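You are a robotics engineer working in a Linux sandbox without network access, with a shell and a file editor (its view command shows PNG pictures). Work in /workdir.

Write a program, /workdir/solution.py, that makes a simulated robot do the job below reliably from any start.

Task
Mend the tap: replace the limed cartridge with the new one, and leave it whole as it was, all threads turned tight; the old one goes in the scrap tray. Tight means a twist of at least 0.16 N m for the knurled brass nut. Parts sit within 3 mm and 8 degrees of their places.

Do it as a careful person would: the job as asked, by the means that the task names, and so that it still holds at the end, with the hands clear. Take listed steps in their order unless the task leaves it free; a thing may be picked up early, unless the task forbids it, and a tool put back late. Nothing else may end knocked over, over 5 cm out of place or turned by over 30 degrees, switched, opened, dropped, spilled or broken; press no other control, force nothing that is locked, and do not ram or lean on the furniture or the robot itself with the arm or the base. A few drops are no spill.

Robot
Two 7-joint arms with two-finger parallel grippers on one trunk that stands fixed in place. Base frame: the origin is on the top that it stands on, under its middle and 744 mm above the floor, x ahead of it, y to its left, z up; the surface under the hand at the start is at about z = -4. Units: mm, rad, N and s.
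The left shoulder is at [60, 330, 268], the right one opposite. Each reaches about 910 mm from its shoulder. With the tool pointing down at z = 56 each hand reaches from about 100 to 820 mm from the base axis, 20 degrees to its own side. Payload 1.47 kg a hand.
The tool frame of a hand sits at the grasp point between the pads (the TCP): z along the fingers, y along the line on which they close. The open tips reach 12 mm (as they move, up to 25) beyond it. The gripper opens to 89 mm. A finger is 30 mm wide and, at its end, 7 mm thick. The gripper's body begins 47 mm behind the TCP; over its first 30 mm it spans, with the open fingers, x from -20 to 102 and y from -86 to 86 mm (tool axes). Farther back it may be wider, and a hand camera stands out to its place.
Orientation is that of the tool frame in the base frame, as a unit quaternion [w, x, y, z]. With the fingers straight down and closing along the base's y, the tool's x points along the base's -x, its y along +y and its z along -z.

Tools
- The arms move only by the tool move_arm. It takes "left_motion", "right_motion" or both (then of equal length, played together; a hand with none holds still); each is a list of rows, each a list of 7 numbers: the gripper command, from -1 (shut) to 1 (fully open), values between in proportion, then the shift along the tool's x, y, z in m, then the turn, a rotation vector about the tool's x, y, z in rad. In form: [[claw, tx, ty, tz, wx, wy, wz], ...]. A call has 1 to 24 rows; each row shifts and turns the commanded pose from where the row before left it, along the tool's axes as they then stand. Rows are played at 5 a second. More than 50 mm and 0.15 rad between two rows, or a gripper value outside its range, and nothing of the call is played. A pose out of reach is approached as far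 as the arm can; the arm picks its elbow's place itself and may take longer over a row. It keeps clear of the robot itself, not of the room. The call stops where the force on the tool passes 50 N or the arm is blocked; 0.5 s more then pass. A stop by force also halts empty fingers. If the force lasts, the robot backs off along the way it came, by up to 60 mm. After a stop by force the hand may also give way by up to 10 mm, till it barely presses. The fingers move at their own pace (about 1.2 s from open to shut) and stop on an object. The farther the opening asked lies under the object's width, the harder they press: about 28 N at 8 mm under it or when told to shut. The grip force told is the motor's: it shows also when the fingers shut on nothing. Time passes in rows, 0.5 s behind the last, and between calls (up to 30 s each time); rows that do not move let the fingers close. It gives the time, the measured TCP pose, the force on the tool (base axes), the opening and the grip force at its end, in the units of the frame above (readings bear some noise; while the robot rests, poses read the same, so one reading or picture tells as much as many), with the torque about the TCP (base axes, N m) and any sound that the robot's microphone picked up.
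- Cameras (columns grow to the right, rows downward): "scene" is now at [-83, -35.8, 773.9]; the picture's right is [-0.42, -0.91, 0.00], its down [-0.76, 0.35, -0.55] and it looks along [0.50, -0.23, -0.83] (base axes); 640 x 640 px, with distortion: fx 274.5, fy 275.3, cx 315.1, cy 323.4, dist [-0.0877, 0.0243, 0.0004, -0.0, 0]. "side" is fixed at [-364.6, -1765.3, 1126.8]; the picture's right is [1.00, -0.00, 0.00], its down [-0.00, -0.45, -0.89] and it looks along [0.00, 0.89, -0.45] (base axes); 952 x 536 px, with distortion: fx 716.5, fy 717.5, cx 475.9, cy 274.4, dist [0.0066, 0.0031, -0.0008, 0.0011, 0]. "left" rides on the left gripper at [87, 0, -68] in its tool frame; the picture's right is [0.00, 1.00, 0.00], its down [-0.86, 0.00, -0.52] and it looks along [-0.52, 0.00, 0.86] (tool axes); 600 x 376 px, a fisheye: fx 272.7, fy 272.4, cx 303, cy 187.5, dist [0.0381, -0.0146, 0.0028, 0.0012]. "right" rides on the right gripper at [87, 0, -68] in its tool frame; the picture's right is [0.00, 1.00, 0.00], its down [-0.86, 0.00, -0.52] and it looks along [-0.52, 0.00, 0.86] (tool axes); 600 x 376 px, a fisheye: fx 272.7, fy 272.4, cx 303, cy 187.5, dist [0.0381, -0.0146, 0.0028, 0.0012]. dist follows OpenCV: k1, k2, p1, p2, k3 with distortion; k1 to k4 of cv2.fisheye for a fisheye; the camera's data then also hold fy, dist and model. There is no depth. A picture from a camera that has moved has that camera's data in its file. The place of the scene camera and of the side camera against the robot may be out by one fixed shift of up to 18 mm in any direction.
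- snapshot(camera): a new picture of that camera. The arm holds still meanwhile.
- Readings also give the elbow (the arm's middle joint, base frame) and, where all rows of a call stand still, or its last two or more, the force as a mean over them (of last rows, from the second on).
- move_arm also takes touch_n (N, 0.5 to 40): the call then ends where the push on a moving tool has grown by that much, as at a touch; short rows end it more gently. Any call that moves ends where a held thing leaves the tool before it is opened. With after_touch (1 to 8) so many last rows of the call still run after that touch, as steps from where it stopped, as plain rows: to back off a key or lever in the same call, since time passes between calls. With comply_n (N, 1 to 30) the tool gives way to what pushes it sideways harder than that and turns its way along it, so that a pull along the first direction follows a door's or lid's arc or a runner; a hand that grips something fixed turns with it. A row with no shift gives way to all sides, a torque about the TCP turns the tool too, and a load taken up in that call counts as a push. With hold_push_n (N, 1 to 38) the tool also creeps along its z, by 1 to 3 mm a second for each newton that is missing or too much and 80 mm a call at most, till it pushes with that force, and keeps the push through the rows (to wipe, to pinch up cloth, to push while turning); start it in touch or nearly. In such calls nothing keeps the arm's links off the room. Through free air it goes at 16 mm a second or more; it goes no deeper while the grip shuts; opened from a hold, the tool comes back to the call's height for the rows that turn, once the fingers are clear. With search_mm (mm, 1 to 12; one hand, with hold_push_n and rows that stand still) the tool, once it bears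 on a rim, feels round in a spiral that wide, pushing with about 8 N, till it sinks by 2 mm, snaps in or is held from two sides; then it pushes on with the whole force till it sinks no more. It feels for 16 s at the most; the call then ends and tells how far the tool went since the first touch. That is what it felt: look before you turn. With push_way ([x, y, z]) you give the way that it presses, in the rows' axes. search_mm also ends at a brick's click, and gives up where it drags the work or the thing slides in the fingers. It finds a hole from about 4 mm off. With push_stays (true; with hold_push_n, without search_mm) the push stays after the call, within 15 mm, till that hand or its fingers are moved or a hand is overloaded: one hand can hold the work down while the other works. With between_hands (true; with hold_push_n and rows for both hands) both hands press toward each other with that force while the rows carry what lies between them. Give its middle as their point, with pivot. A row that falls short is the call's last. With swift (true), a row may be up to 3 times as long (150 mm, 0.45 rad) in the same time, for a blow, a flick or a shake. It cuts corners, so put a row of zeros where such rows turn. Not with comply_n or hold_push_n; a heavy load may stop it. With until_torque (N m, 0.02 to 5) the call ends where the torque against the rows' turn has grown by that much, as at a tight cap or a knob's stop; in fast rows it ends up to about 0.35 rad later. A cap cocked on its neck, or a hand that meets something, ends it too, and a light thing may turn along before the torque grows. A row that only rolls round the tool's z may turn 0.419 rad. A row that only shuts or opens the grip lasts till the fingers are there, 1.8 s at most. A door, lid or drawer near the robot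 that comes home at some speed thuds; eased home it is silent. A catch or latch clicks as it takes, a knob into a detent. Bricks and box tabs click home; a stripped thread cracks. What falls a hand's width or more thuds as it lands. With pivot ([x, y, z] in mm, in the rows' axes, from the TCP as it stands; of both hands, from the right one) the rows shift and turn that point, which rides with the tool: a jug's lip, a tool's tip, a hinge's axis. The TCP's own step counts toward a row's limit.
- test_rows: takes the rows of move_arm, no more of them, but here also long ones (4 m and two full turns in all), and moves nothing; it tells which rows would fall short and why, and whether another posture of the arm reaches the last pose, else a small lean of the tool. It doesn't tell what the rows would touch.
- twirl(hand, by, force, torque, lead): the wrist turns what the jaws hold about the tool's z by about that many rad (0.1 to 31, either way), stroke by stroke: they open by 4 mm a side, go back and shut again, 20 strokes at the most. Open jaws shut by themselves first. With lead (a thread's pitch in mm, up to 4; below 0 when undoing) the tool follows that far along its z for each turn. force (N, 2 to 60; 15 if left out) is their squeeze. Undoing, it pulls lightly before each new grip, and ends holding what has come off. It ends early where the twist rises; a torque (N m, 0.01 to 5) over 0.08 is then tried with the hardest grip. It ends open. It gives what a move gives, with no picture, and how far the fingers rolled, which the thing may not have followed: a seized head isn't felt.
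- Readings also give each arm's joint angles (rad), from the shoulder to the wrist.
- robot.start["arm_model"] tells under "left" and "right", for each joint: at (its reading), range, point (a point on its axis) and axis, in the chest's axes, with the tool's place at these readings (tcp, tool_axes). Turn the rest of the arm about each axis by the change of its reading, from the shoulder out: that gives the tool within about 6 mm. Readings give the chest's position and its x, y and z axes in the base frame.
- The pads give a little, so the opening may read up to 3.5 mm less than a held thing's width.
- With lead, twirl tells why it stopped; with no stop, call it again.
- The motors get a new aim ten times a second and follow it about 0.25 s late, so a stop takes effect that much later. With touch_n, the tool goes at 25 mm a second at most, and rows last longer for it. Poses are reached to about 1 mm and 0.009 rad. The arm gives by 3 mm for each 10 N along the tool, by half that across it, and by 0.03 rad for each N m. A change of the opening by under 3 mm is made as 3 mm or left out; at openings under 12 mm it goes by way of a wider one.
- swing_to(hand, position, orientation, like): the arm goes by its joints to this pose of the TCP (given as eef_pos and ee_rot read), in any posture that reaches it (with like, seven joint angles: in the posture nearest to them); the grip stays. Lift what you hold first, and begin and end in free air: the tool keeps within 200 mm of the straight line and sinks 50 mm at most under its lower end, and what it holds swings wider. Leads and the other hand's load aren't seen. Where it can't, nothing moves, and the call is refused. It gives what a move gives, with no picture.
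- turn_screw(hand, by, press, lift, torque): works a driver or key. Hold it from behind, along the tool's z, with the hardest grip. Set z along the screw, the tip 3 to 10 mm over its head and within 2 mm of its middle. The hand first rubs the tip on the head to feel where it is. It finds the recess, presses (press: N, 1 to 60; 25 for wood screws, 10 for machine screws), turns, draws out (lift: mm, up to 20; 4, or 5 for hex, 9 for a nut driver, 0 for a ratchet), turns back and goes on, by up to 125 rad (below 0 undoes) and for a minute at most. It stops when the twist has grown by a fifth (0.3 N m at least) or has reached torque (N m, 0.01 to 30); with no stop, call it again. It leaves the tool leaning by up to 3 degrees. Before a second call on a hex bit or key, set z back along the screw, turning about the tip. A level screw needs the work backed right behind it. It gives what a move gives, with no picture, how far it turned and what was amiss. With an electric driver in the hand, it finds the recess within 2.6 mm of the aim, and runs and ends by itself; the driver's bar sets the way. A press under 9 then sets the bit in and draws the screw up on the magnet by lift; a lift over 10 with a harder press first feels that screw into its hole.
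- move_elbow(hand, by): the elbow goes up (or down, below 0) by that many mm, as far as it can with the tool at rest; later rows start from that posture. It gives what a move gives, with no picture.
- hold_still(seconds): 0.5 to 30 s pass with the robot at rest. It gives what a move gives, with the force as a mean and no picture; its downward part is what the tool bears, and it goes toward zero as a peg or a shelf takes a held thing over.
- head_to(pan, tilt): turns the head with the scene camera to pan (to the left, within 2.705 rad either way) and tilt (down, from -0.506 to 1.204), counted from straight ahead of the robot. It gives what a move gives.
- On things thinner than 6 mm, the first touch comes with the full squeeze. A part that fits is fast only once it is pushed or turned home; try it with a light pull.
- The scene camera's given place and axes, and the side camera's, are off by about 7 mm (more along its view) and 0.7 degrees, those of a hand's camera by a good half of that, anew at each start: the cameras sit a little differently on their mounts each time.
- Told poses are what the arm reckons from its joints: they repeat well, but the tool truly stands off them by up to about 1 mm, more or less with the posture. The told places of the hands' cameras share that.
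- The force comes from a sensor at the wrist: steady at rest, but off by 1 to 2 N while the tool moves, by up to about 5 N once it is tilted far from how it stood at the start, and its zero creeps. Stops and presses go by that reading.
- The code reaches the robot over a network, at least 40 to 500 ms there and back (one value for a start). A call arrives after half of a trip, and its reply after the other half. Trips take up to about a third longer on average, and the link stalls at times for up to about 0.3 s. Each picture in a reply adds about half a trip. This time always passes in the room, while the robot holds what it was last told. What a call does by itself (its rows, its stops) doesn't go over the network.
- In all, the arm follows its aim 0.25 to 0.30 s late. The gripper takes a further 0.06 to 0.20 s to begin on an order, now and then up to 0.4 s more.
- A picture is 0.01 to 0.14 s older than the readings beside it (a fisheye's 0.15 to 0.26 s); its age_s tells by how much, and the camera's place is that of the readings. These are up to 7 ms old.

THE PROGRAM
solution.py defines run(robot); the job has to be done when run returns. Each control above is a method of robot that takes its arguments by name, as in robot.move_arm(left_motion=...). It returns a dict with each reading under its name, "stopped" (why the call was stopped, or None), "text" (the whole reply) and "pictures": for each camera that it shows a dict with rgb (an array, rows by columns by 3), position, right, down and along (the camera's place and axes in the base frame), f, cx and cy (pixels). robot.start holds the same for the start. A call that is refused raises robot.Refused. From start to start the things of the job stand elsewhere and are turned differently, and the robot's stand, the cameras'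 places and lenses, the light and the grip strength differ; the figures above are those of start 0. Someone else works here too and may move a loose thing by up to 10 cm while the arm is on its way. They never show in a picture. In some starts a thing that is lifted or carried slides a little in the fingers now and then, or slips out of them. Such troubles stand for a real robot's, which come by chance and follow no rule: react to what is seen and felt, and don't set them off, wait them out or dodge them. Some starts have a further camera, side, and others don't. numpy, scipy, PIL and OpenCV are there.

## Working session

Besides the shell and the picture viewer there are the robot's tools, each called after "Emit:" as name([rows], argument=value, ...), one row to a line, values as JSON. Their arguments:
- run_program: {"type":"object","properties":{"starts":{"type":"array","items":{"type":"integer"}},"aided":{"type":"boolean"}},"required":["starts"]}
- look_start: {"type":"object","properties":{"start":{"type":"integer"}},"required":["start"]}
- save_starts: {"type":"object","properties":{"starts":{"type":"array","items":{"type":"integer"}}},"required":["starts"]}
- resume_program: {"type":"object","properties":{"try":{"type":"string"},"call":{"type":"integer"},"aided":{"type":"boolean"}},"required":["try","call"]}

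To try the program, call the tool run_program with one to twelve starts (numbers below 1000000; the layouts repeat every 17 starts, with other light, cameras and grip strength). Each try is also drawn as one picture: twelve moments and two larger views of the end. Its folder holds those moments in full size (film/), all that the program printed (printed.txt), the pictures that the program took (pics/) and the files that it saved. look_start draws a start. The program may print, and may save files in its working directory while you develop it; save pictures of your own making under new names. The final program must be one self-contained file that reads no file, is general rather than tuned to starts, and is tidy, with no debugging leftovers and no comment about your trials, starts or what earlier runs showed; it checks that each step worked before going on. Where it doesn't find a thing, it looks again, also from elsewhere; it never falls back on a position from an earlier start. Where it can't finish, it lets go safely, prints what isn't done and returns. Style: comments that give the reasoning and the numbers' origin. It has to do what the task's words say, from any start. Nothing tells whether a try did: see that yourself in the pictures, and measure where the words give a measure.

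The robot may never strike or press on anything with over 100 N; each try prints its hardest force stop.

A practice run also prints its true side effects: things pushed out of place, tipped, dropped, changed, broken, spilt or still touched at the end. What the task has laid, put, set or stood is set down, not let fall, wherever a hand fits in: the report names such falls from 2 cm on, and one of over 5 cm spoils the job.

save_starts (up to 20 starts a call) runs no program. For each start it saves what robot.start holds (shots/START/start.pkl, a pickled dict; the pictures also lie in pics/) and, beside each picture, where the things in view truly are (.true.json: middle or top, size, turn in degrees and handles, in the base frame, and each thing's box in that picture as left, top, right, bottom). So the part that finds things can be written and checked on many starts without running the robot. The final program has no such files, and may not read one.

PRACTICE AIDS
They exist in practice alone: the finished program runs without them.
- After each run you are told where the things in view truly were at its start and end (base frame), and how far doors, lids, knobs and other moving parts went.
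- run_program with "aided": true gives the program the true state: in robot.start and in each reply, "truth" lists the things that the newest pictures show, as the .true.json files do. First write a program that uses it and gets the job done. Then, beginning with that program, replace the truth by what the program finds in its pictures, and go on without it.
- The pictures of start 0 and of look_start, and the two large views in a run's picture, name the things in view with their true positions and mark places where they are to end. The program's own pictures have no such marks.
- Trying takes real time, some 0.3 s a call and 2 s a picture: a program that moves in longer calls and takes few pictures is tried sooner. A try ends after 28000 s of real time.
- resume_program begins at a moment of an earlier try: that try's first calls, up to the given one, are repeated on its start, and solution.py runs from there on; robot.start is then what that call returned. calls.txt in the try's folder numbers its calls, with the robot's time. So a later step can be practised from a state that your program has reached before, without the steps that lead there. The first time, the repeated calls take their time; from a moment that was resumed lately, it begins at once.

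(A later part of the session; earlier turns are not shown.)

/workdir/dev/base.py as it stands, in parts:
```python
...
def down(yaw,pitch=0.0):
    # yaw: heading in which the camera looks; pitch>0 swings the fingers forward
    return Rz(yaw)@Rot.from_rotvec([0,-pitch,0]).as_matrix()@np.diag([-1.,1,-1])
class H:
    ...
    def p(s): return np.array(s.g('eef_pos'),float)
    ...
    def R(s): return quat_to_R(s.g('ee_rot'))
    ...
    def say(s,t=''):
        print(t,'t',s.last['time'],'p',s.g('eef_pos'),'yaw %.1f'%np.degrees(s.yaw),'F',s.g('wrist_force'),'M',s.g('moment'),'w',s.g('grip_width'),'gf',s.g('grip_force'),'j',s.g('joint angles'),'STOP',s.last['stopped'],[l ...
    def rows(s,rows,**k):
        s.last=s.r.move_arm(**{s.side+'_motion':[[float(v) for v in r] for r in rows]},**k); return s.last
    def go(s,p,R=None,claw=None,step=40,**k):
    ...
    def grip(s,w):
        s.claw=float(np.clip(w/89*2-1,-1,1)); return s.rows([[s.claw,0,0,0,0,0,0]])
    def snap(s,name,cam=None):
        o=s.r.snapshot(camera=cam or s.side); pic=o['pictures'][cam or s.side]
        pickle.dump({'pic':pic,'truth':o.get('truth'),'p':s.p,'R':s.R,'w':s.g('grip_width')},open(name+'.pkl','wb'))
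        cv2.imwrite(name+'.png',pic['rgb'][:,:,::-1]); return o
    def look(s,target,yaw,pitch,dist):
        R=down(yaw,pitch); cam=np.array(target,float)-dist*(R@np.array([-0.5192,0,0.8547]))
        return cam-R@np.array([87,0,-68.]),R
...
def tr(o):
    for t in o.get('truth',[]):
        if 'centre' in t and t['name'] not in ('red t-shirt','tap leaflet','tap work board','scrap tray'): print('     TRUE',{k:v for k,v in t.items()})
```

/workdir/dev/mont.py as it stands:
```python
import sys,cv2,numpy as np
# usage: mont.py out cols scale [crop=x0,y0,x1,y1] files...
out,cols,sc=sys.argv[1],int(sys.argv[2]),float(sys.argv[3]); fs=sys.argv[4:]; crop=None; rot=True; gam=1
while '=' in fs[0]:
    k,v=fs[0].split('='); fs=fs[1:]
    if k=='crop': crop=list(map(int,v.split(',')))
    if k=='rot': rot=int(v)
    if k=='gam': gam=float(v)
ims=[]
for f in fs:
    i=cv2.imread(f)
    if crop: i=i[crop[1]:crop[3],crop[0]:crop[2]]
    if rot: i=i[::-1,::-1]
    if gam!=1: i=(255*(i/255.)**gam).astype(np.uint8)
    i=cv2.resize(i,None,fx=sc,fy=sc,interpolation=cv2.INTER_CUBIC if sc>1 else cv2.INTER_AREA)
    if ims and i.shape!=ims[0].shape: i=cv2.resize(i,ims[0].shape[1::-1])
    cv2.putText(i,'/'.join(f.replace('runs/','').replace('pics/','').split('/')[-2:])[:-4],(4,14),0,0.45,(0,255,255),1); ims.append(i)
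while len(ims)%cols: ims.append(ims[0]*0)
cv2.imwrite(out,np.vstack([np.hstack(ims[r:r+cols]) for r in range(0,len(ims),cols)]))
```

Emit:
run_program(starts=[0], aided=true)

```text
start 0: the program ran to its end; ended at 14 s after 17 calls; force stops 0; side effects: tp lever is still touched; picture: runs/003_start0/film.png
truly, at the start (base frame, mm): new cartridge middle [382.0, -273.0, 47.0], turned 80.0 degrees; chrome tap cover middle [266.0, -102.0, 100.0], turned -76.0 degrees; black tap lever middle [237.0, -110.0, 140.0], turned -76.0 degrees; scrap tray top [258.0, -275.0, 12.0], turned -76.0 degrees; tap leaflet middle [528.0, -71.0, 129.0], turned -78.0 degrees; basin tap body middle [241.0, -108.0, 50.0], turned -76.0 degrees; tap work board middle [275.0, -100.0, 9.0], turned -76.0 degrees; red t-shirt middle [378.0, -714.0, 28.0], its own corners (two of the hem, then the upper outer ends) [[302.0, -738.0, -3.0], [370.0, -712.0, -3.0], [449.0, -797.0, -3.0], [305.0, -653.0, -3.0]], the middle of its top edge [464.0, -715.0, 1.0], 21% lying open; scrap tray middle [258.0, -275.0, 21.0], turned -76.0 degrees
truly, at the end (base frame, mm): new cartridge middle [382.0, -273.0, 47.0], turned 80.0 degrees; chrome tap cover middle [266.0, -102.0, 100.0], turned -76.0 degrees; black tap lever middle [236.0, -110.0, 192.0], turned -74.0 degrees; limed cartridge middle [266.0, -102.0, 107.0], turned -76.0 degrees; scrap tray top [258.0, -275.0, 12.0], turned -76.0 degrees; basin tap body middle [241.0, -108.0, 50.0], turned -76.0 degrees; tap work board middle [275.0, -100.0, 9.0], turned -76.0 degrees; scrap tray middle [258.0, -275.0, 21.0], turned -76.0 degrees; tap leaflet middle [528.0, -71.0, 129.0], turned -78.0 degrees; red t-shirt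 middle [378.0, -714.0, 28.0], its own corners (two of the hem, then the upper outer ends) [[302.0, -738.0, -3.0], [370.0, -712.0, -3.0], [449.0, -797.0, -3.0], [305.0, -653.0, -3.0]], the middle of its top edge [464.0, -715.0, 1.0], 21% lying open
0.02] w 32.0 gf 28.2 j [0.623, 0.145, 0.518, 2.133, -0.098, 0.885, -1.696] STOP None []
pull t 8.1 p [265.8, -102.5, 147.6] yaw 14.0 F [-0.2, -0.2, 0.6] M [-0.01, -0.03, 0.0] w 32.0 gf 27.8 j [0.623, 0.145, 0.518, 2.133, -0.098, 0.883, -1.696] STOP None []
pull t 9.1 p [265.8, -102.3, 147.7] yaw 14.1 F [1.4, -3.5, -7.9] M [-0.14, -0.1, 0.02] w 32.0 gf 27.5 j [0.623, 0.143, 0.518, 2.135, -0.096, 0.883, -1.698] STOP None []
pull t 10.1 p [266.2, -101.9, 154.9] yaw 14.0 F [-0.1, 0.1, -0.5] M [-0.02, -0.02, 0.01] w 32.0 gf 28.1 j [0.621, 0.131, 0.52, 2.124, -0.089, 0.904, -1.703] STOP None ['heard: pop']
pull t 11.2 p [266.1, -102.0, 159.4] yaw 14.0 F [-0.1, 0.0, -0.3] M [-0.01, -0.02, -0.01] w 32.0 gf 28.5 j [0.62, 0.124, 0.522, 2.119, -0.084, 0.916, -1.707] STOP None []
pull t 12.2 p [266.2, -102.0, 163.6] yaw 14.0 F [-0.1, 0.0, -0.5] M [0.0, -0.01, 0.01] w 32.0 gf 27.6 j [0.618, 0.117, 0.522, 2.114, -0.08, 0.927, -1.71] STOP None []
pull t 13.2 p [266.2, -102.0, 167.5] yaw 14.0 F [-0.2, 0.1, -0.4] M [-0.02, -0.04, 0.0] w 32.0 gf 27.8 j [0.618, 0.112, 0.524, 2.107, -0.075, 0.937, -1.714] STOP None []
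     TRUE {'name': 'new cartridge', 'centre': [382.0, -273.0, 47.0], 'size': [30.0, 30.0, 78.0], 'yaw': 80.0, 'tilt': 0, 'foot_top_z': [8.0, 87.0]}
     TRUE {'name': 'chrome tap cover', 'centre': [266.0, -102.0, 100.0], 'size': [56.0, 56.0, 44.0], 'yaw': -76.0, 'tilt': 0, 'foot_top_z': [78.0, 122.0]}
     TRUE {'name': 'black tap lever', 'centre': [237.0, -109.0, 160.0], 'size': [32.0, 91.0, 25.0], 'yaw': -76.0, 'tilt': 0, 'foot_top_z': [148.0, 173.0]}
     TRUE {'name': 'basin tap body', 'centre': [241.0, -108.0, 50.0], 'size': [100.0, 150.0, 84.0], 'yaw': -76.0, 'tilt': 0, 'foot_top_z': [8.0, 92.0]}
 t 14.2 p [265.0, -102.2, 199.9] yaw 14.0 F [0.2, 0.1, -0.2] M [-0.01, 0.02, 0.0] w 32.0 gf 28.1 j [0.609, 0.063, 0.527, 2.061, -0.035, 1.025, -1.744] STOP None []
     TRUE {'name': 'new cartridge', 'centre': [382.0, -273.0, 47.0], 'size': [30.0, 30.0, 78.0], 'yaw': 80.0, 'tilt': 0, 'foot_top_z': [8.0, 87.0]}
     TRUE {'name': 'chrome tap cover', 'centre': [266.0, -102.0, 100.0], 'size': [56.0, 56.0, 44.0], 'yaw': -76.0, 'tilt': 0, 'foot_top_z': [78.0, 122.0]}
     TRUE {'name': 'black tap lever', 'centre': [236.0, -110.0, 192.0], 'size': [32.0, 91.0, 25.0], 'yaw': -74.0, 'tilt': 2, 'foot_top_z': [178.0, 206.0]}
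     TRUE {'name': 'basin tap body', 'centre': [241.0, -108.0, 50.0], 'size': [100.0, 150.0, 84.0], 'yaw': -76.0, 'tilt': 0, 'foot_top_z': [8.0, 92.0]}
```

```bash
cd /workdir; d=$(ls -d runs/*|tail -1); cat $d/printed.txt; python3 dev/mont.py /tmp/a.png 2 1.6 $d/board.png $d/s?.png
```

```text
time: 2.2
left_eef_pos: [229.0, 43.6, 260.1]
left_ee_rot: [0.002, -0.121, 0.993, 0.0]
left_wrist_force: [-0.1, 0.1, 0.4]
left_moment: [-0.02, -0.01, 0.0]
left_grip_width: 88.7
left_grip_force: 0.0
left_joint angles: [0.62, -0.527, 0.351, 2.409, 0.182, 1.237, -2.032]
left_elbow: [-36.1, 376.0, 546.0]
right_eef_pos: [396.3, -487.9, 367.8]
right_ee_rot: [0.0, 0.001, 1.0, 0.001]
right_wrist_force: [0.0, 0.0, 0.0]
right_moment: [0.01, -0.01, -0.01]
right_grip_width: 88.7
right_grip_force: 0.1
right_joint angles: [-1.087, -0.414, 0.501, 1.986, 0.195, 1.524, 2.512]
right_elbow: [47.1, -250.9, 554.9]
left joints allow a turn about the tool's z of: [1.222, -5.76]
chest position: [-0.0, 0.0, 268.1]
chest axes: [[1.0, 0.0, 0.0], [0.0, 1.0, 0.0], [0.0, 0.0, 1.0]]
head pan, tilt: [-0.436, 0.988]
 t 4.1 p [265.8, -102.7, 199.5] yaw 13.9 F [-0.5, 0.1, 0.0] M [-0.02, -0.06, 0.0] w 88.7 gf 0.0 j [0.614, 0.072, 0.522, 2.053, -0.035, 1.03, -1.747] STOP None []
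 t 5.2 p [265.7, -102.5, 143.4] yaw 14.1 F [-0.2, -0.1, 0.2] M [0.02, -0.03, 0.0] w 58.0 gf 0.1 j [0.625, 0.152, 0.517, 2.138, -0.103, 0.874, -1.693] STOP None []
grip t 7.0 p [265.8, -102.5, 147.6] yaw 14.0 F [-2.2, 4.4, 9.0] M [0.04, 0.06, 0.02] w 32.0 gf 28.2 j [0.623, 0.145, 0.518, 2.133, -0.098, 0.885, -1.696] STOP None []
pull t 8.1 p [265.8, -102.5, 147.6] yaw 14.0 F [-0.2, -0.2, 0.6] M [-0.01, -0.03, 0.0] w 32.0 gf 27.8 j [0.623, 0.145, 0.518, 2.133, -0.098, 0.883, -1.696] STOP None []
pull t 9.1 p [265.8, -102.3, 147.7] yaw 14.1 F [1.4, -3.5, -7.9] M [-0.14, -0.1, 0.02] w 32.0 gf 27.5 j [0.623, 0.143, 0.518, 2.135, -0.096, 0.883, -1.698] STOP None []
pull t 10.1 p [266.2, -101.9, 154.9] yaw 14.0 F [-0.1, 0.1, -0.5] M [-0.02, -0.02, 0.01] w 32.0 gf 28.1 j [0.621, 0.131, 0.52, 2.124, -0.089, 0.904, -1.703] STOP None ['heard: pop']
pull t 11.2 p [266.1, -102.0, 159.4] yaw 14.0 F [-0.1, 0.0, -0.3] M [-0.01, -0.02, -0.01] w 32.0 gf 28.5 j [0.62, 0.124, 0.522, 2.119, -0.084, 0.916, -1.707] STOP None []
pull t 12.2 p [266.2, -102.0, 163.6] yaw 14.0 F [-0.1, 0.0, -0.5] M [0.0, -0.01, 0.01] w 32.0 gf 27.6 j [0.618, 0.117, 0.522, 2.114, -0.08, 0.927, -1.71] STOP None []
pull t 13.2 p [266.2, -102.0, 167.5] yaw 14.0 F [-0.2, 0.1, -0.4] M [-0.02, -0.04, 0.0] w 32.0 gf 27.8 j [0.618, 0.112, 0.524, 2.107, -0.075, 0.937, -1.714] STOP None []
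     TRUE {'name': 'new cartridge', 'centre': [382.0, -273.0, 47.0], 'size': [30.0, 30.0, 78.0], 'yaw': 80.0, 'tilt': 0, 'foot_top_z': [8.0, 87.0]}
     TRUE {'name': 'chrome tap cover', 'centre': [266.0, -102.0, 100.0], 'size': [56.0, 56.0, 44.0], 'yaw': -76.0, 'tilt': 0, 'foot_top_z': [78.0, 122.0]}
     TRUE {'name': 'black tap lever', 'centre': [237.0, -109.0, 160.0], 'size': [32.0, 91.0, 25.0], 'yaw': -76.0, 'tilt': 0, 'foot_top_z': [148.0, 173.0]}
     TRUE {'name': 'basin tap body', 'centre': [241.0, -108.0, 50.0], 'size': [100.0, 150.0, 84.0], 'yaw': -76.0, 'tilt': 0, 'foot_top_z': [8.0, 92.0]}
 t 14.2 p [265.0, -102.2, 199.9] yaw 14.0 F [0.2, 0.1, -0.2] M [-0.01, 0.02, 0.0] w 32.0 gf 28.1 j [0.609, 0.063, 0.527, 2.061, -0.035, 1.025, -1.744] STOP None []
     TRUE {'name': 'new cartridge', 'centre': [382.0, -273.0, 47.0], 'size': [30.0, 30.0, 78.0], 'yaw': 80.0, 'tilt': 0, 'foot_top_z': [8.0, 87.0]}
     TRUE {'name': 'chrome tap cover', 'centre': [266.0, -102.0, 100.0], 'size': [56.0, 56.0, 44.0], 'yaw': -76.0, 'tilt': 0, 'foot_top_z': [78.0, 122.0]}
     TRUE {'name': 'black tap lever', 'centre': [236.0, -110.0, 192.0], 'size': [32.0, 91.0, 25.0], 'yaw': -74.0, 'tilt': 2, 'foot_top_z': [178.0, 206.0]}
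     TRUE {'name': 'basin tap body', 'centre': [241.0, -108.0, 50.0], 'size': [100.0, 150.0, 84.0], 'yaw': -76.0, 'tilt': 0, 'foot_top_z': [8.0, 92.0]}
```

View /tmp/a.png

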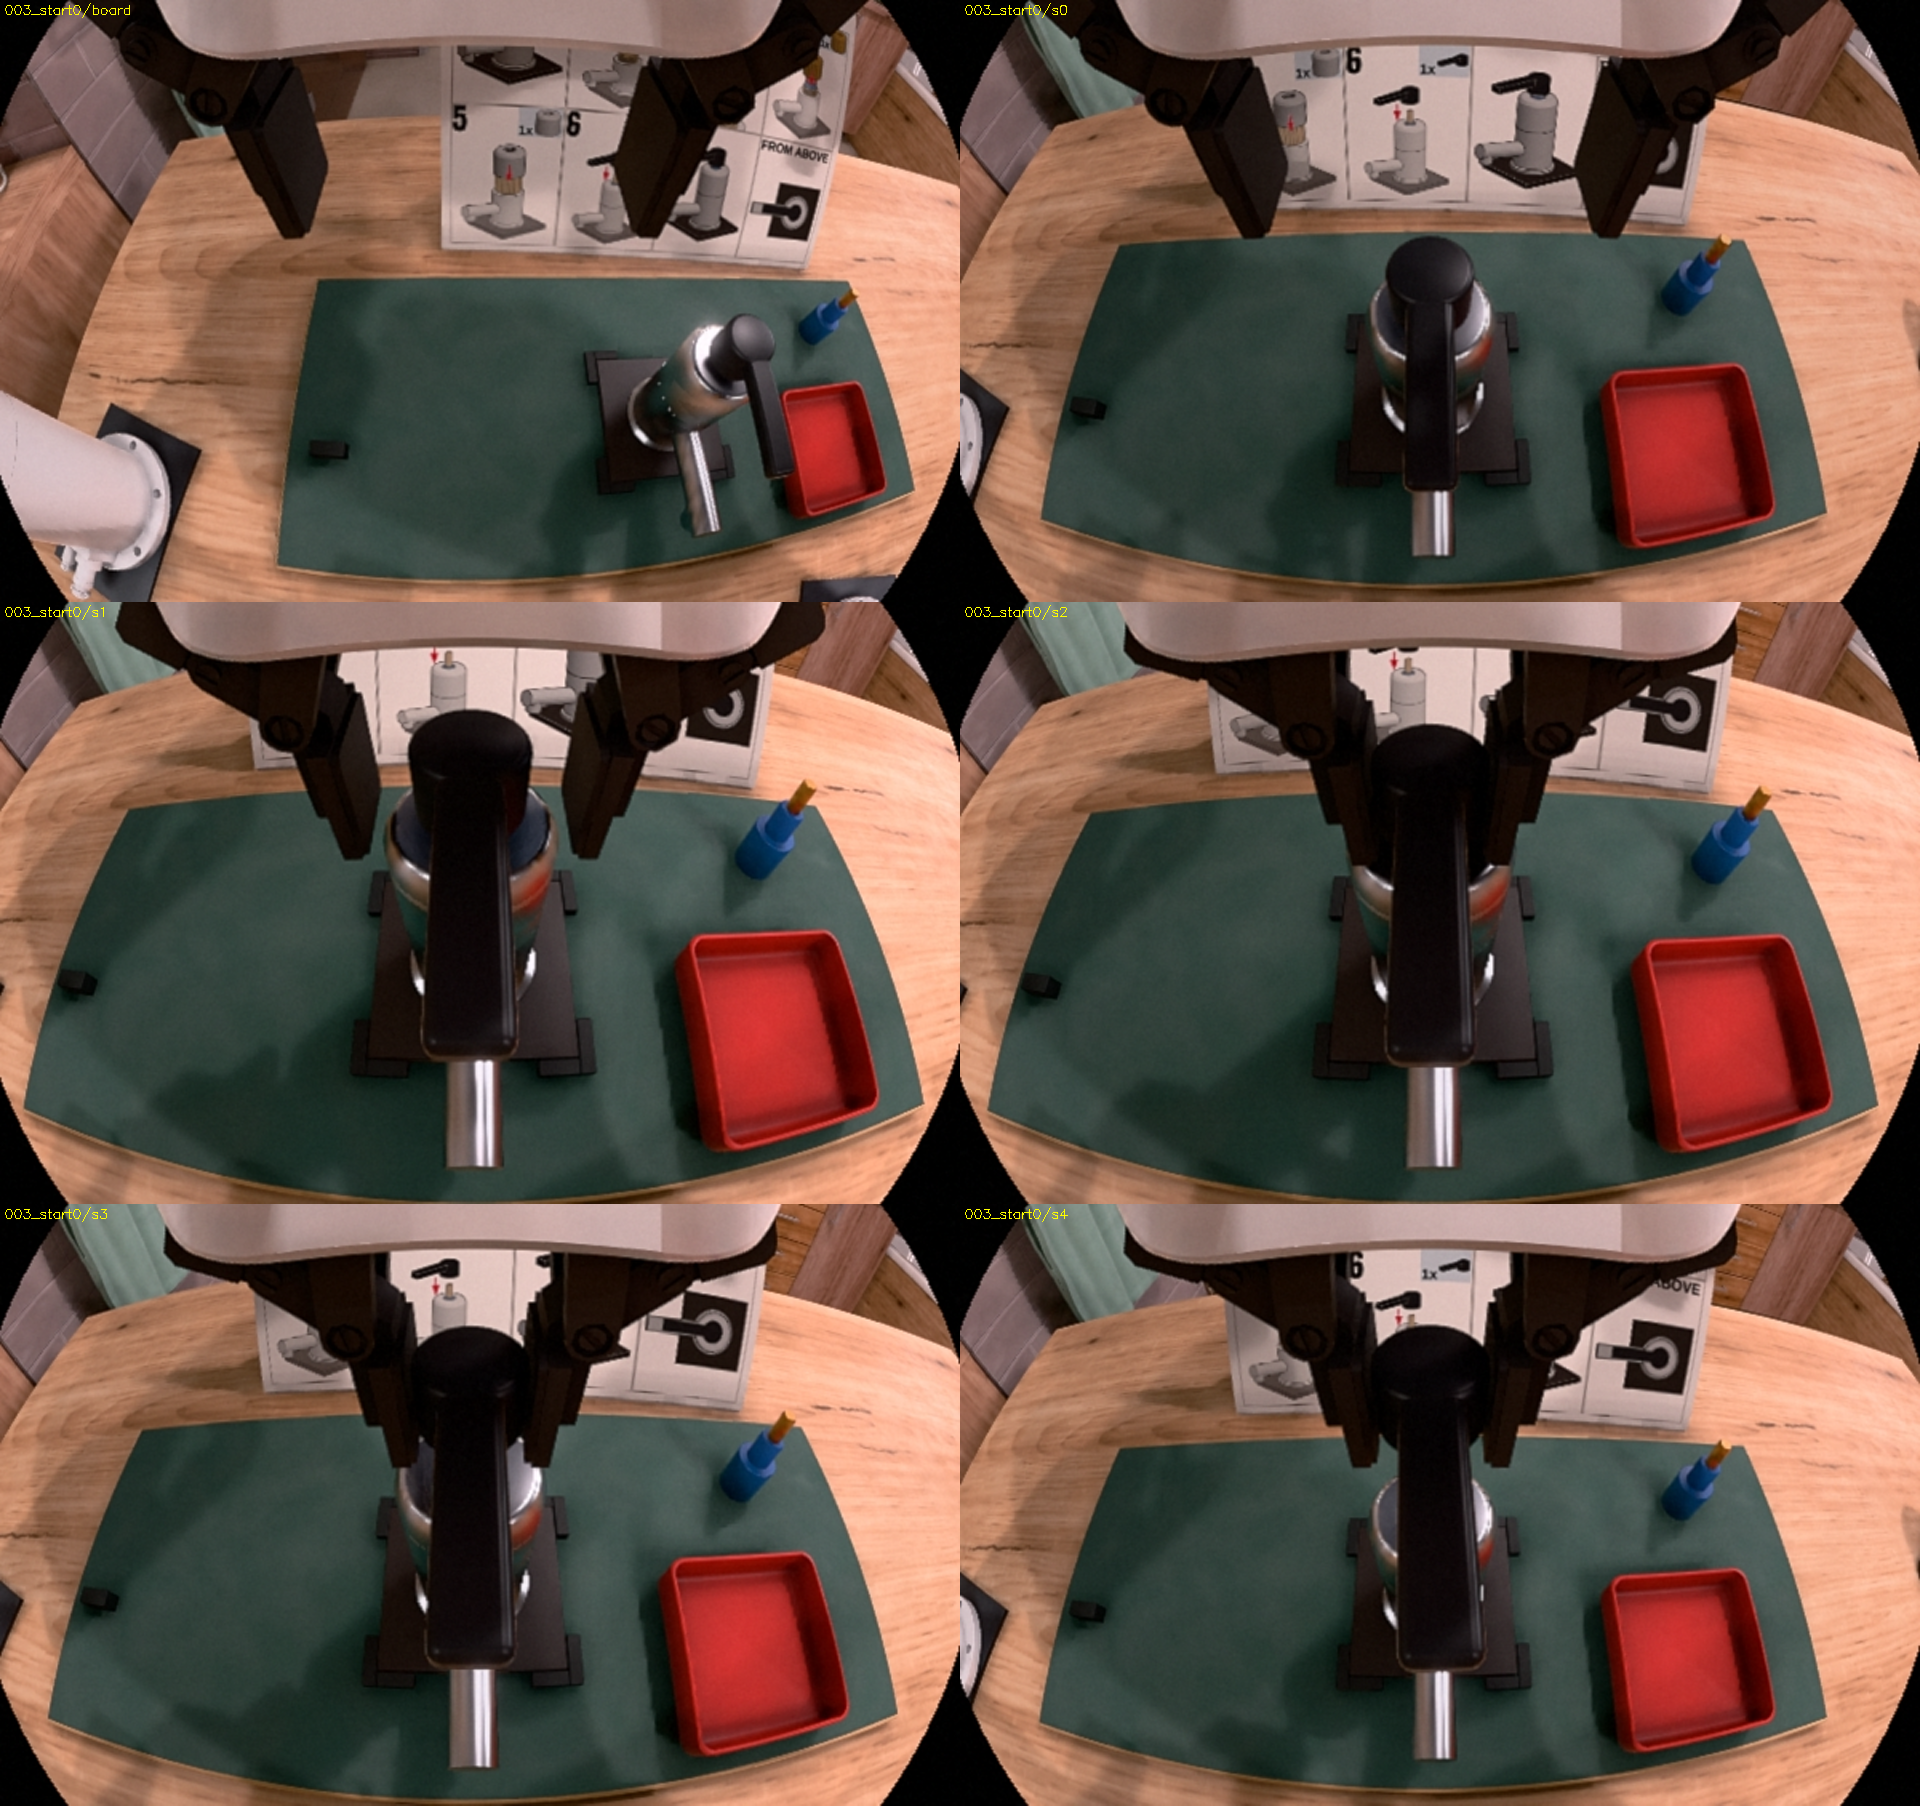

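```bash
cd /workdir; cat > dev/cam.py <<'E'
import numpy as np, cv2, pickle
class Cam:
    def __init__(s,pic):
        s.rgb=pic['rgb']; s.p=np.array(pic['position'],float)
        s.R=np.array([pic['right'],pic['down'],pic['along']],float)
        s.K=np.array([[pic['f'],0,pic['cx']],[0,pic.get('fy',pic['f']),pic['cy']],[0,0,1.]])
        s.d=np.array(pic['dist'],float); s.fish=pic['model']=='fisheye'
    def proj(s,P):
        X=((np.asarray(P,float).reshape(-1,3)-s.p)@s.R.T).reshape(-1,1,3); z=np.zeros(3)
        return (cv2.fisheye.projectPoints if s.fish else cv2.projectPoints)(X,z,z,s.K,s.d)[0].reshape(-1,2)
    def ray(s,uv):
        uv=np.asarray(uv,float).reshape(-1,1,2)
        n=(cv2.fisheye.undistortPoints if s.fish else cv2.undistortPoints)(uv,s.K,s.d).reshape(-1,2)
        r=np.c_[n,np.ones(len(n))]@s.R; return r/np.linalg.norm(r,axis=1,keepdims=True)
    def hit(s,uv,z):
        r=s.ray(uv); return s.p+r*((z-s.p[2])/r[:,2])[:,None]
    def plane(s,o,u,v,us,vs):
        U,V=np.meshgrid(us,vs); P=np.array(o)+U[...,None]*u+V[...,None]*v
        m=s.proj(P).reshape(*U.shape,2).astype(np.float32)
        return cv2.remap(s.rgb,m[...,0],m[...,1],cv2.INTER_CUBIC)
def load(f):
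    d=pickle.load(open(f,'rb')); c=Cam(d['pic']); c.d_=d; return c
def grid(im,us,vs,step,lab):
    im=np.ascontiguousarray(im[:,:,::-1]); im=(255*(im/255.)**0.7).astype(np.uint8); o=im.copy()
    for k in np.arange(-1000,1000,step):
        if min(us)<=k<=max(us):
            i=int(np.argmin(abs(us-k))); cv2.line(o,(i,0),(i,9999),(255,255,255) if k%lab==0 else (130,130,130))
        if min(vs)<=k<=max(vs):
            i=int(np.argmin(abs(vs-k))); cv2.line(o,(0,i),(9999,i),(255,255,255) if k%lab==0 else (130,130,130))
    im=cv2.addWeighted(im,0.75,o,0.25,0)
    for k in np.arange(-1000,1000,lab):
        if min(us)<=k<=max(us): cv2.putText(im,str(k),(int(np.argmin(abs(us-k))),12),0,0.4,(0,255,255))
        if min(vs)<=k<=max(vs): cv2.putText(im,str(k),(0,int(np.argmin(abs(vs-k)))),0,0.4,(0,255,255))
    return im
def elev(c,ax,z0,z1,w=45,res=0.2):
    d=np.array(ax)-c.p; d[2]=0; d/=np.linalg.norm(d); u=np.array([d[1],-d[0],0])
    us=np.arange(-w,w,res); vs=np.arange(z1,z0,-res)
    return grid(c.plane(ax,u,np.array([0,0,1.]),us,vs),us,vs,5,10)
E
cat > /tmp/t.py <<'E'
import sys; sys.path.insert(0,'dev')
from cam import *
a=np.radians(14);u=np.array([-np.sin(a),np.cos(a),0]); f=np.array([np.cos(a),np.sin(a),0])
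ax=np.array([265.6,-102.3,8.3])
us=np.arange(-320,320,0.4); vs=np.arange(160,-160,-0.4)
ims=[grid(load(f'runs/003_start0/{n}.pkl').plane(ax,-u,f,us,vs),us,vs,10,50) for n in ('board','s0')]
cv2.imwrite('/tmp/a.png',np.vstack(ims))
cv2.imwrite('/tmp/b.png',np.hstack([elev(load('runs/002_start0/tap2.pkl'),ax,-10,160,110),elev(load('runs/002_start0/car0.pkl'),[382,-273,8.3],-10,160)]))
E
python3 /tmp/t.py
```

```text
(no output)
```

View /tmp/a.png

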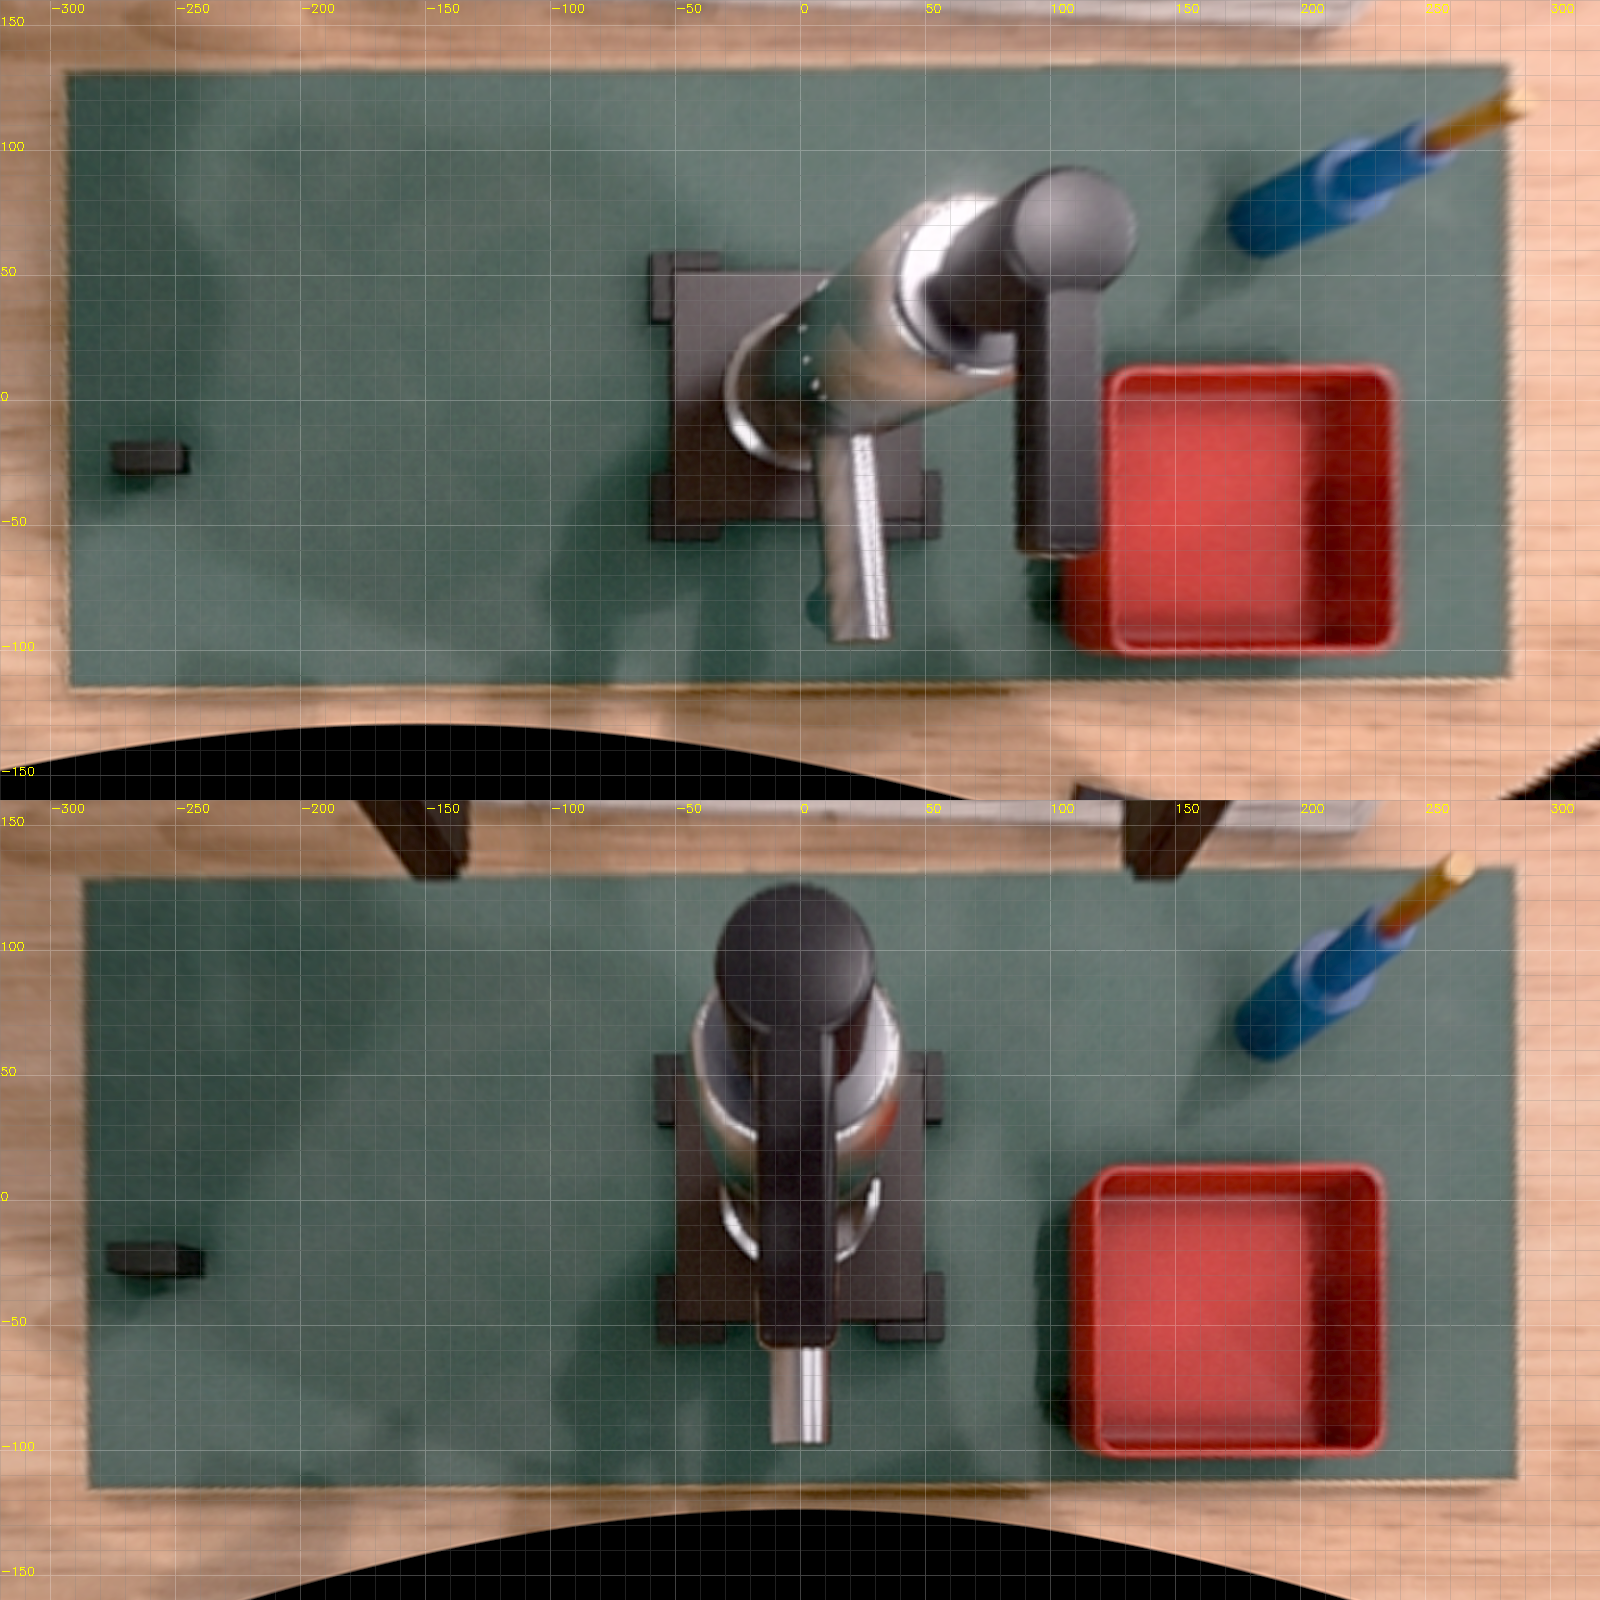

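View /tmp/b.png

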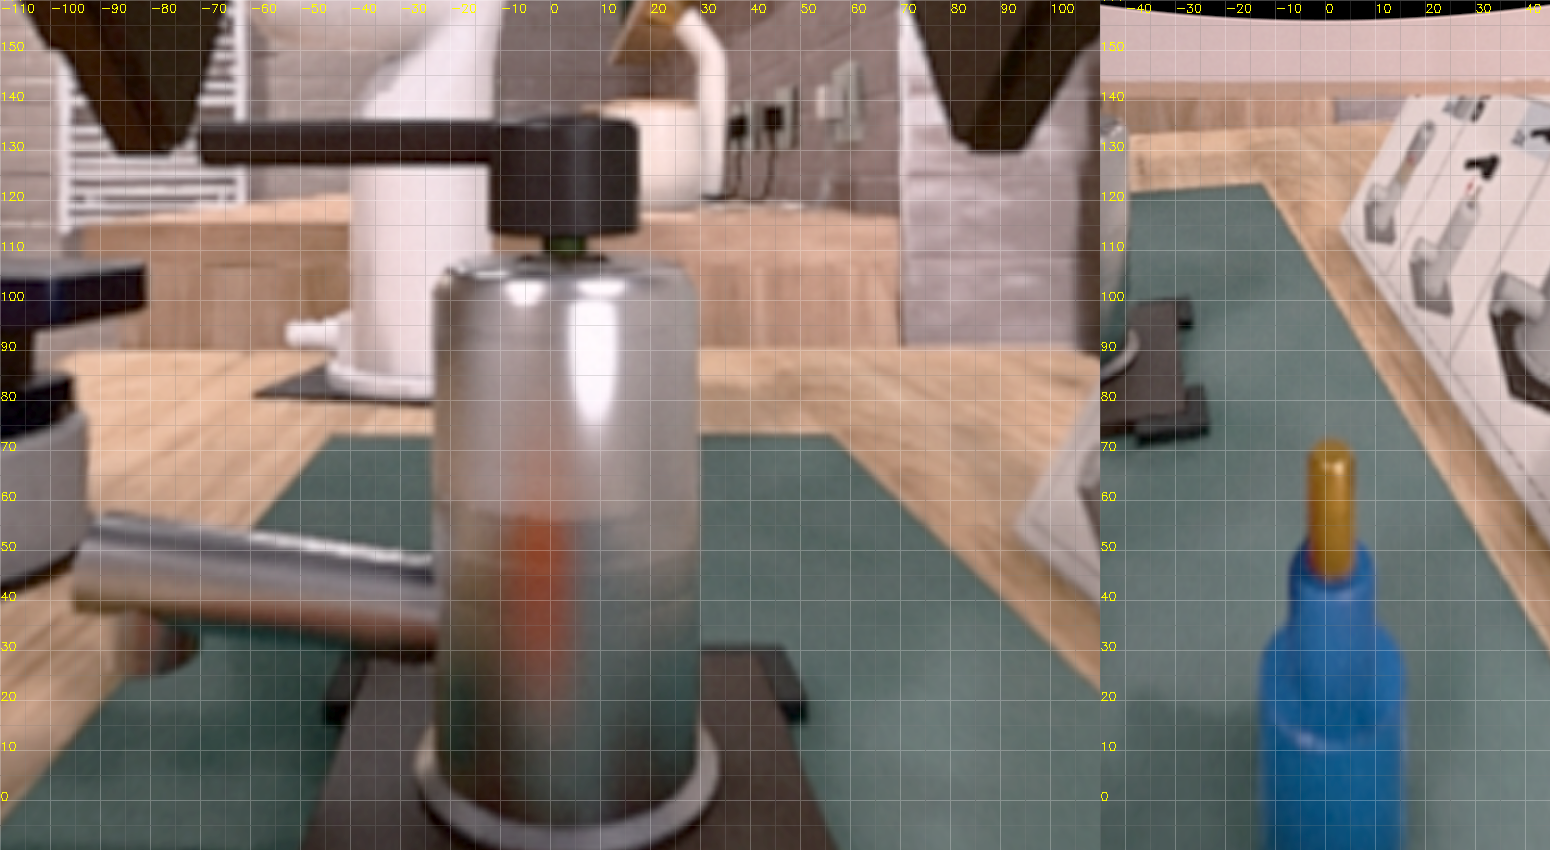

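```bash
cd /workdir; cat >> dev/base.py <<'E'
def ext(w): return 12+np.sqrt(55**2-(35.465-(88.7-w)/2)**2)-42.04
a=np.radians(14); R=down(a)
u=np.array([-np.sin(a),np.cos(a),0]); f=np.array([np.cos(a),np.sin(a),0]); z=np.array([0,0,1.])
ax=np.array([265.6,-102.3,8.3])
E
cat > dev/e3.py <<'E'
def run(robot):
    L=H(robot,'left'); Rt=H(robot,'right')
    Rt.go([300,-350,330],down(np.radians(90)))
    p,Rr=Rt.look(ax+z*100,np.radians(104),0.7,260); Rt.go(p,Rr); Rt.say()
    L.go(ax+z*200,R); L.grip(46)
    L.go(ax+z*(119+ext(32)),R); L.grip(0); L.say('grip')
    L.go(ax+z*175,R,step=5); L.say(); tr(Rt.snap('r0'))
    L.go(ax+z*200,R); tr(L.snap('s0'))
    P=ax+u*260+f*35
    L.go(P+z*200,R); L.go(P+z*40,R); L.say(); tr(L.snap('s1'))
    L.go(P+z*15,R,step=2,touch_n=3); L.say('touch'); 
    L.rows([[L.claw,0,0,0,0,0,0]]*2); L.say()
    L.grip(46); L.say(); L.go(P+z*100,R); tr(L.snap('s2')); L.go(P+z*200,R)
    L.go(ax+z*200,R); L.grip(72);  L.snap('s3')
    L.go(ax+z*(84+ext(56)),R); L.grip(0); L.say('grip'); Rt.snap('r1')
    for i in range(5):
        L.rows([[L.claw,0,0,-0.001,0,0,0]]*2); L.say('pull')
    tr(L.snap('s4')); tr(Rt.snap('r2'))
E
cat dev/base.py dev/e3.py > solution.py
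```

```text
(no output)
```

Emit:
run_program(starts=[0], aided=true)

```text
start 0: the program ran to its end; ended at 39 s after 32 calls; force stops 0; side effects: tp cover is still touched; picture: runs/004_start0/film.png
truly, at the start (base frame, mm): new cartridge middle [382.0, -273.0, 47.0], turned 80.0 degrees; chrome tap cover middle [266.0, -102.0, 100.0], turned -76.0 degrees; black tap lever middle [237.0, -110.0, 140.0], turned -76.0 degrees; scrap tray top [258.0, -275.0, 12.0], turned -76.0 degrees; tap leaflet middle [528.0, -71.0, 129.0], turned -78.0 degrees; basin tap body middle [241.0, -108.0, 50.0], turned -76.0 degrees; tap work board middle [275.0, -100.0, 9.0], turned -76.0 degrees; red t-shirt middle [378.0, -714.0, 28.0], its own corners (two of the hem, then the upper outer ends) [[302.0, -738.0, -3.0], [370.0, -712.0, -3.0], [449.0, -797.0, -3.0], [305.0, -653.0, -3.0]], the middle of its top edge [464.0, -715.0, 1.0], 21% lying open; scrap tray middle [258.0, -275.0, 21.0], turned -76.0 degrees
truly, at the end (base frame, mm): new cartridge middle [382.0, -273.0, 47.0], turned 80.0 degrees; knurled brass nut middle [265.0, -102.0, 99.0], turned -76.0 degrees; chrome tap cover middle [265.0, -102.0, 110.0], turned -76.0 degrees; black tap lever middle [207.0, 151.0, 21.0], turned -76.0 degrees; limed cartridge middle [266.0, -102.0, 107.0], turned -76.0 degrees; scrap tray top [258.0, -274.0, 12.0], turned -76.0 degrees; basin tap body middle [241.0, -108.0, 50.0], turned -76.0 degrees; tap work board middle [275.0, -100.0, 9.0], turned -76.0 degrees; scrap tray middle [258.0, -274.0, 21.0], turned -76.0 degrees; tap leaflet middle [528.0, -71.0, 129.0], turned -78.0 degrees
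 p [266.2, -101.6, 114.6] yaw 14.4 F [1.4, -3.3, -9.3] M [-0.1, -0.09, 0.0] w 55.6 gf 27.1 j [0.742, 0.195, 0.394, 2.166, -0.108, 0.798, -1.684] STOP None []
pull t 37.0 p [266.4, -101.5, 120.8] yaw 14.4 F [0.0, 0.1, -0.3] M [-0.02, 0.0, 0.0] w 55.6 gf 27.1 j [0.74, 0.185, 0.396, 2.161, -0.101, 0.815, -1.689] STOP None ['heard: pop']
pull t 38.0 p [266.1, -101.6, 122.6] yaw 14.4 F [0.0, 0.0, -0.1] M [-0.01, 0.0, -0.01] w 55.6 gf 27.1 j [0.738, 0.182, 0.398, 2.159, -0.099, 0.82, -1.691] STOP None []
pull t 39.0 p [265.5, -102.1, 124.4] yaw 14.4 F [-0.1, 0.0, -0.2] M [-0.01, -0.03, -0.01] w 55.6 gf 26.4 j [0.74, 0.18, 0.4, 2.155, -0.098, 0.826, -1.691] STOP None []
     TRUE {'name': 'new cartridge', 'centre': [382.0, -273.0, 47.0], 'size': [30.0, 30.0, 78.0], 'yaw': 80.0, 'tilt': 0, 'foot_top_z': [8.0, 87.0]}
     TRUE {'name': 'knurled brass nut', 'centre': [265.0, -102.0, 99.0], 'size': [47.0, 47.0, 36.0], 'yaw': -76.0, 'tilt': 0, 'foot_top_z': [81.0, 117.0]}
     TRUE {'name': 'chrome tap cover', 'centre': [265.0, -102.0, 110.0], 'size': [56.0, 56.0, 44.0], 'yaw': -76.0, 'tilt': 0, 'foot_top_z': [88.0, 132.0]}
     TRUE {'name': 'black tap lever', 'centre': [207.0, 151.0, 21.0], 'size': [32.0, 91.0, 25.0], 'yaw': -76.0, 'tilt': 0, 'foot_top_z': [8.0, 33.0]}
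     TRUE {'name': 'limed cartridge', 'centre': [266.0, -102.0, 107.0], 'size': [30.0, 30.0, 78.0], 'yaw': -76.0, 'tilt': 1, 'foot_top_z': [68.0, 147.0]}
     TRUE {'name': 'basin tap body', 'centre': [241.0, -108.0, 50.0], 'size': [100.0, 150.0, 84.0], 'yaw': -76.0, 'tilt': 0, 'foot_top_z': [8.0, 92.0]}
     TRUE {'name': 'new cartridge', 'centre': [382.0, -273.0, 47.0], 'size': [30.0, 30.0, 78.0], 'yaw': 80.0, 'tilt': 0, 'foot_top_z': [8.0, 87.0]}
     TRUE {'name': 'knurled brass nut', 'centre': [265.0, -102.0, 99.0], 'size': [47.0, 47.0, 36.0], 'yaw': -76.0, 'tilt': 0, 'foot_top_z': [81.0, 117.0]}
     TRUE {'name': 'chrome tap cover', 'centre': [265.0, -102.0, 110.0], 'size': [56.0, 56.0, 44.0], 'yaw': -76.0, 'tilt': 0, 'foot_top_z': [88.0, 132.0]}
     TRUE {'name': 'black tap lever', 'centre': [207.0, 151.0, 21.0], 'size': [32.0, 91.0, 25.0], 'yaw': -76.0, 'tilt': 0, 'foot_top_z': [8.0, 33.0]}
     TRUE {'name': 'limed cartridge', 'centre': [266.0, -102.0, 107.0], 'size': [30.0, 30.0, 78.0], 'yaw': -76.0, 'tilt': 1, 'foot_top_z': [68.0, 147.0]}
     TRUE {'name': 'basin tap body', 'centre': [241.0, -108.0, 50.0], 'size': [100.0, 150.0, 84.0], 'yaw': -76.0, 'tilt': 0, 'foot_top_z': [8.0, 92.0]}
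```

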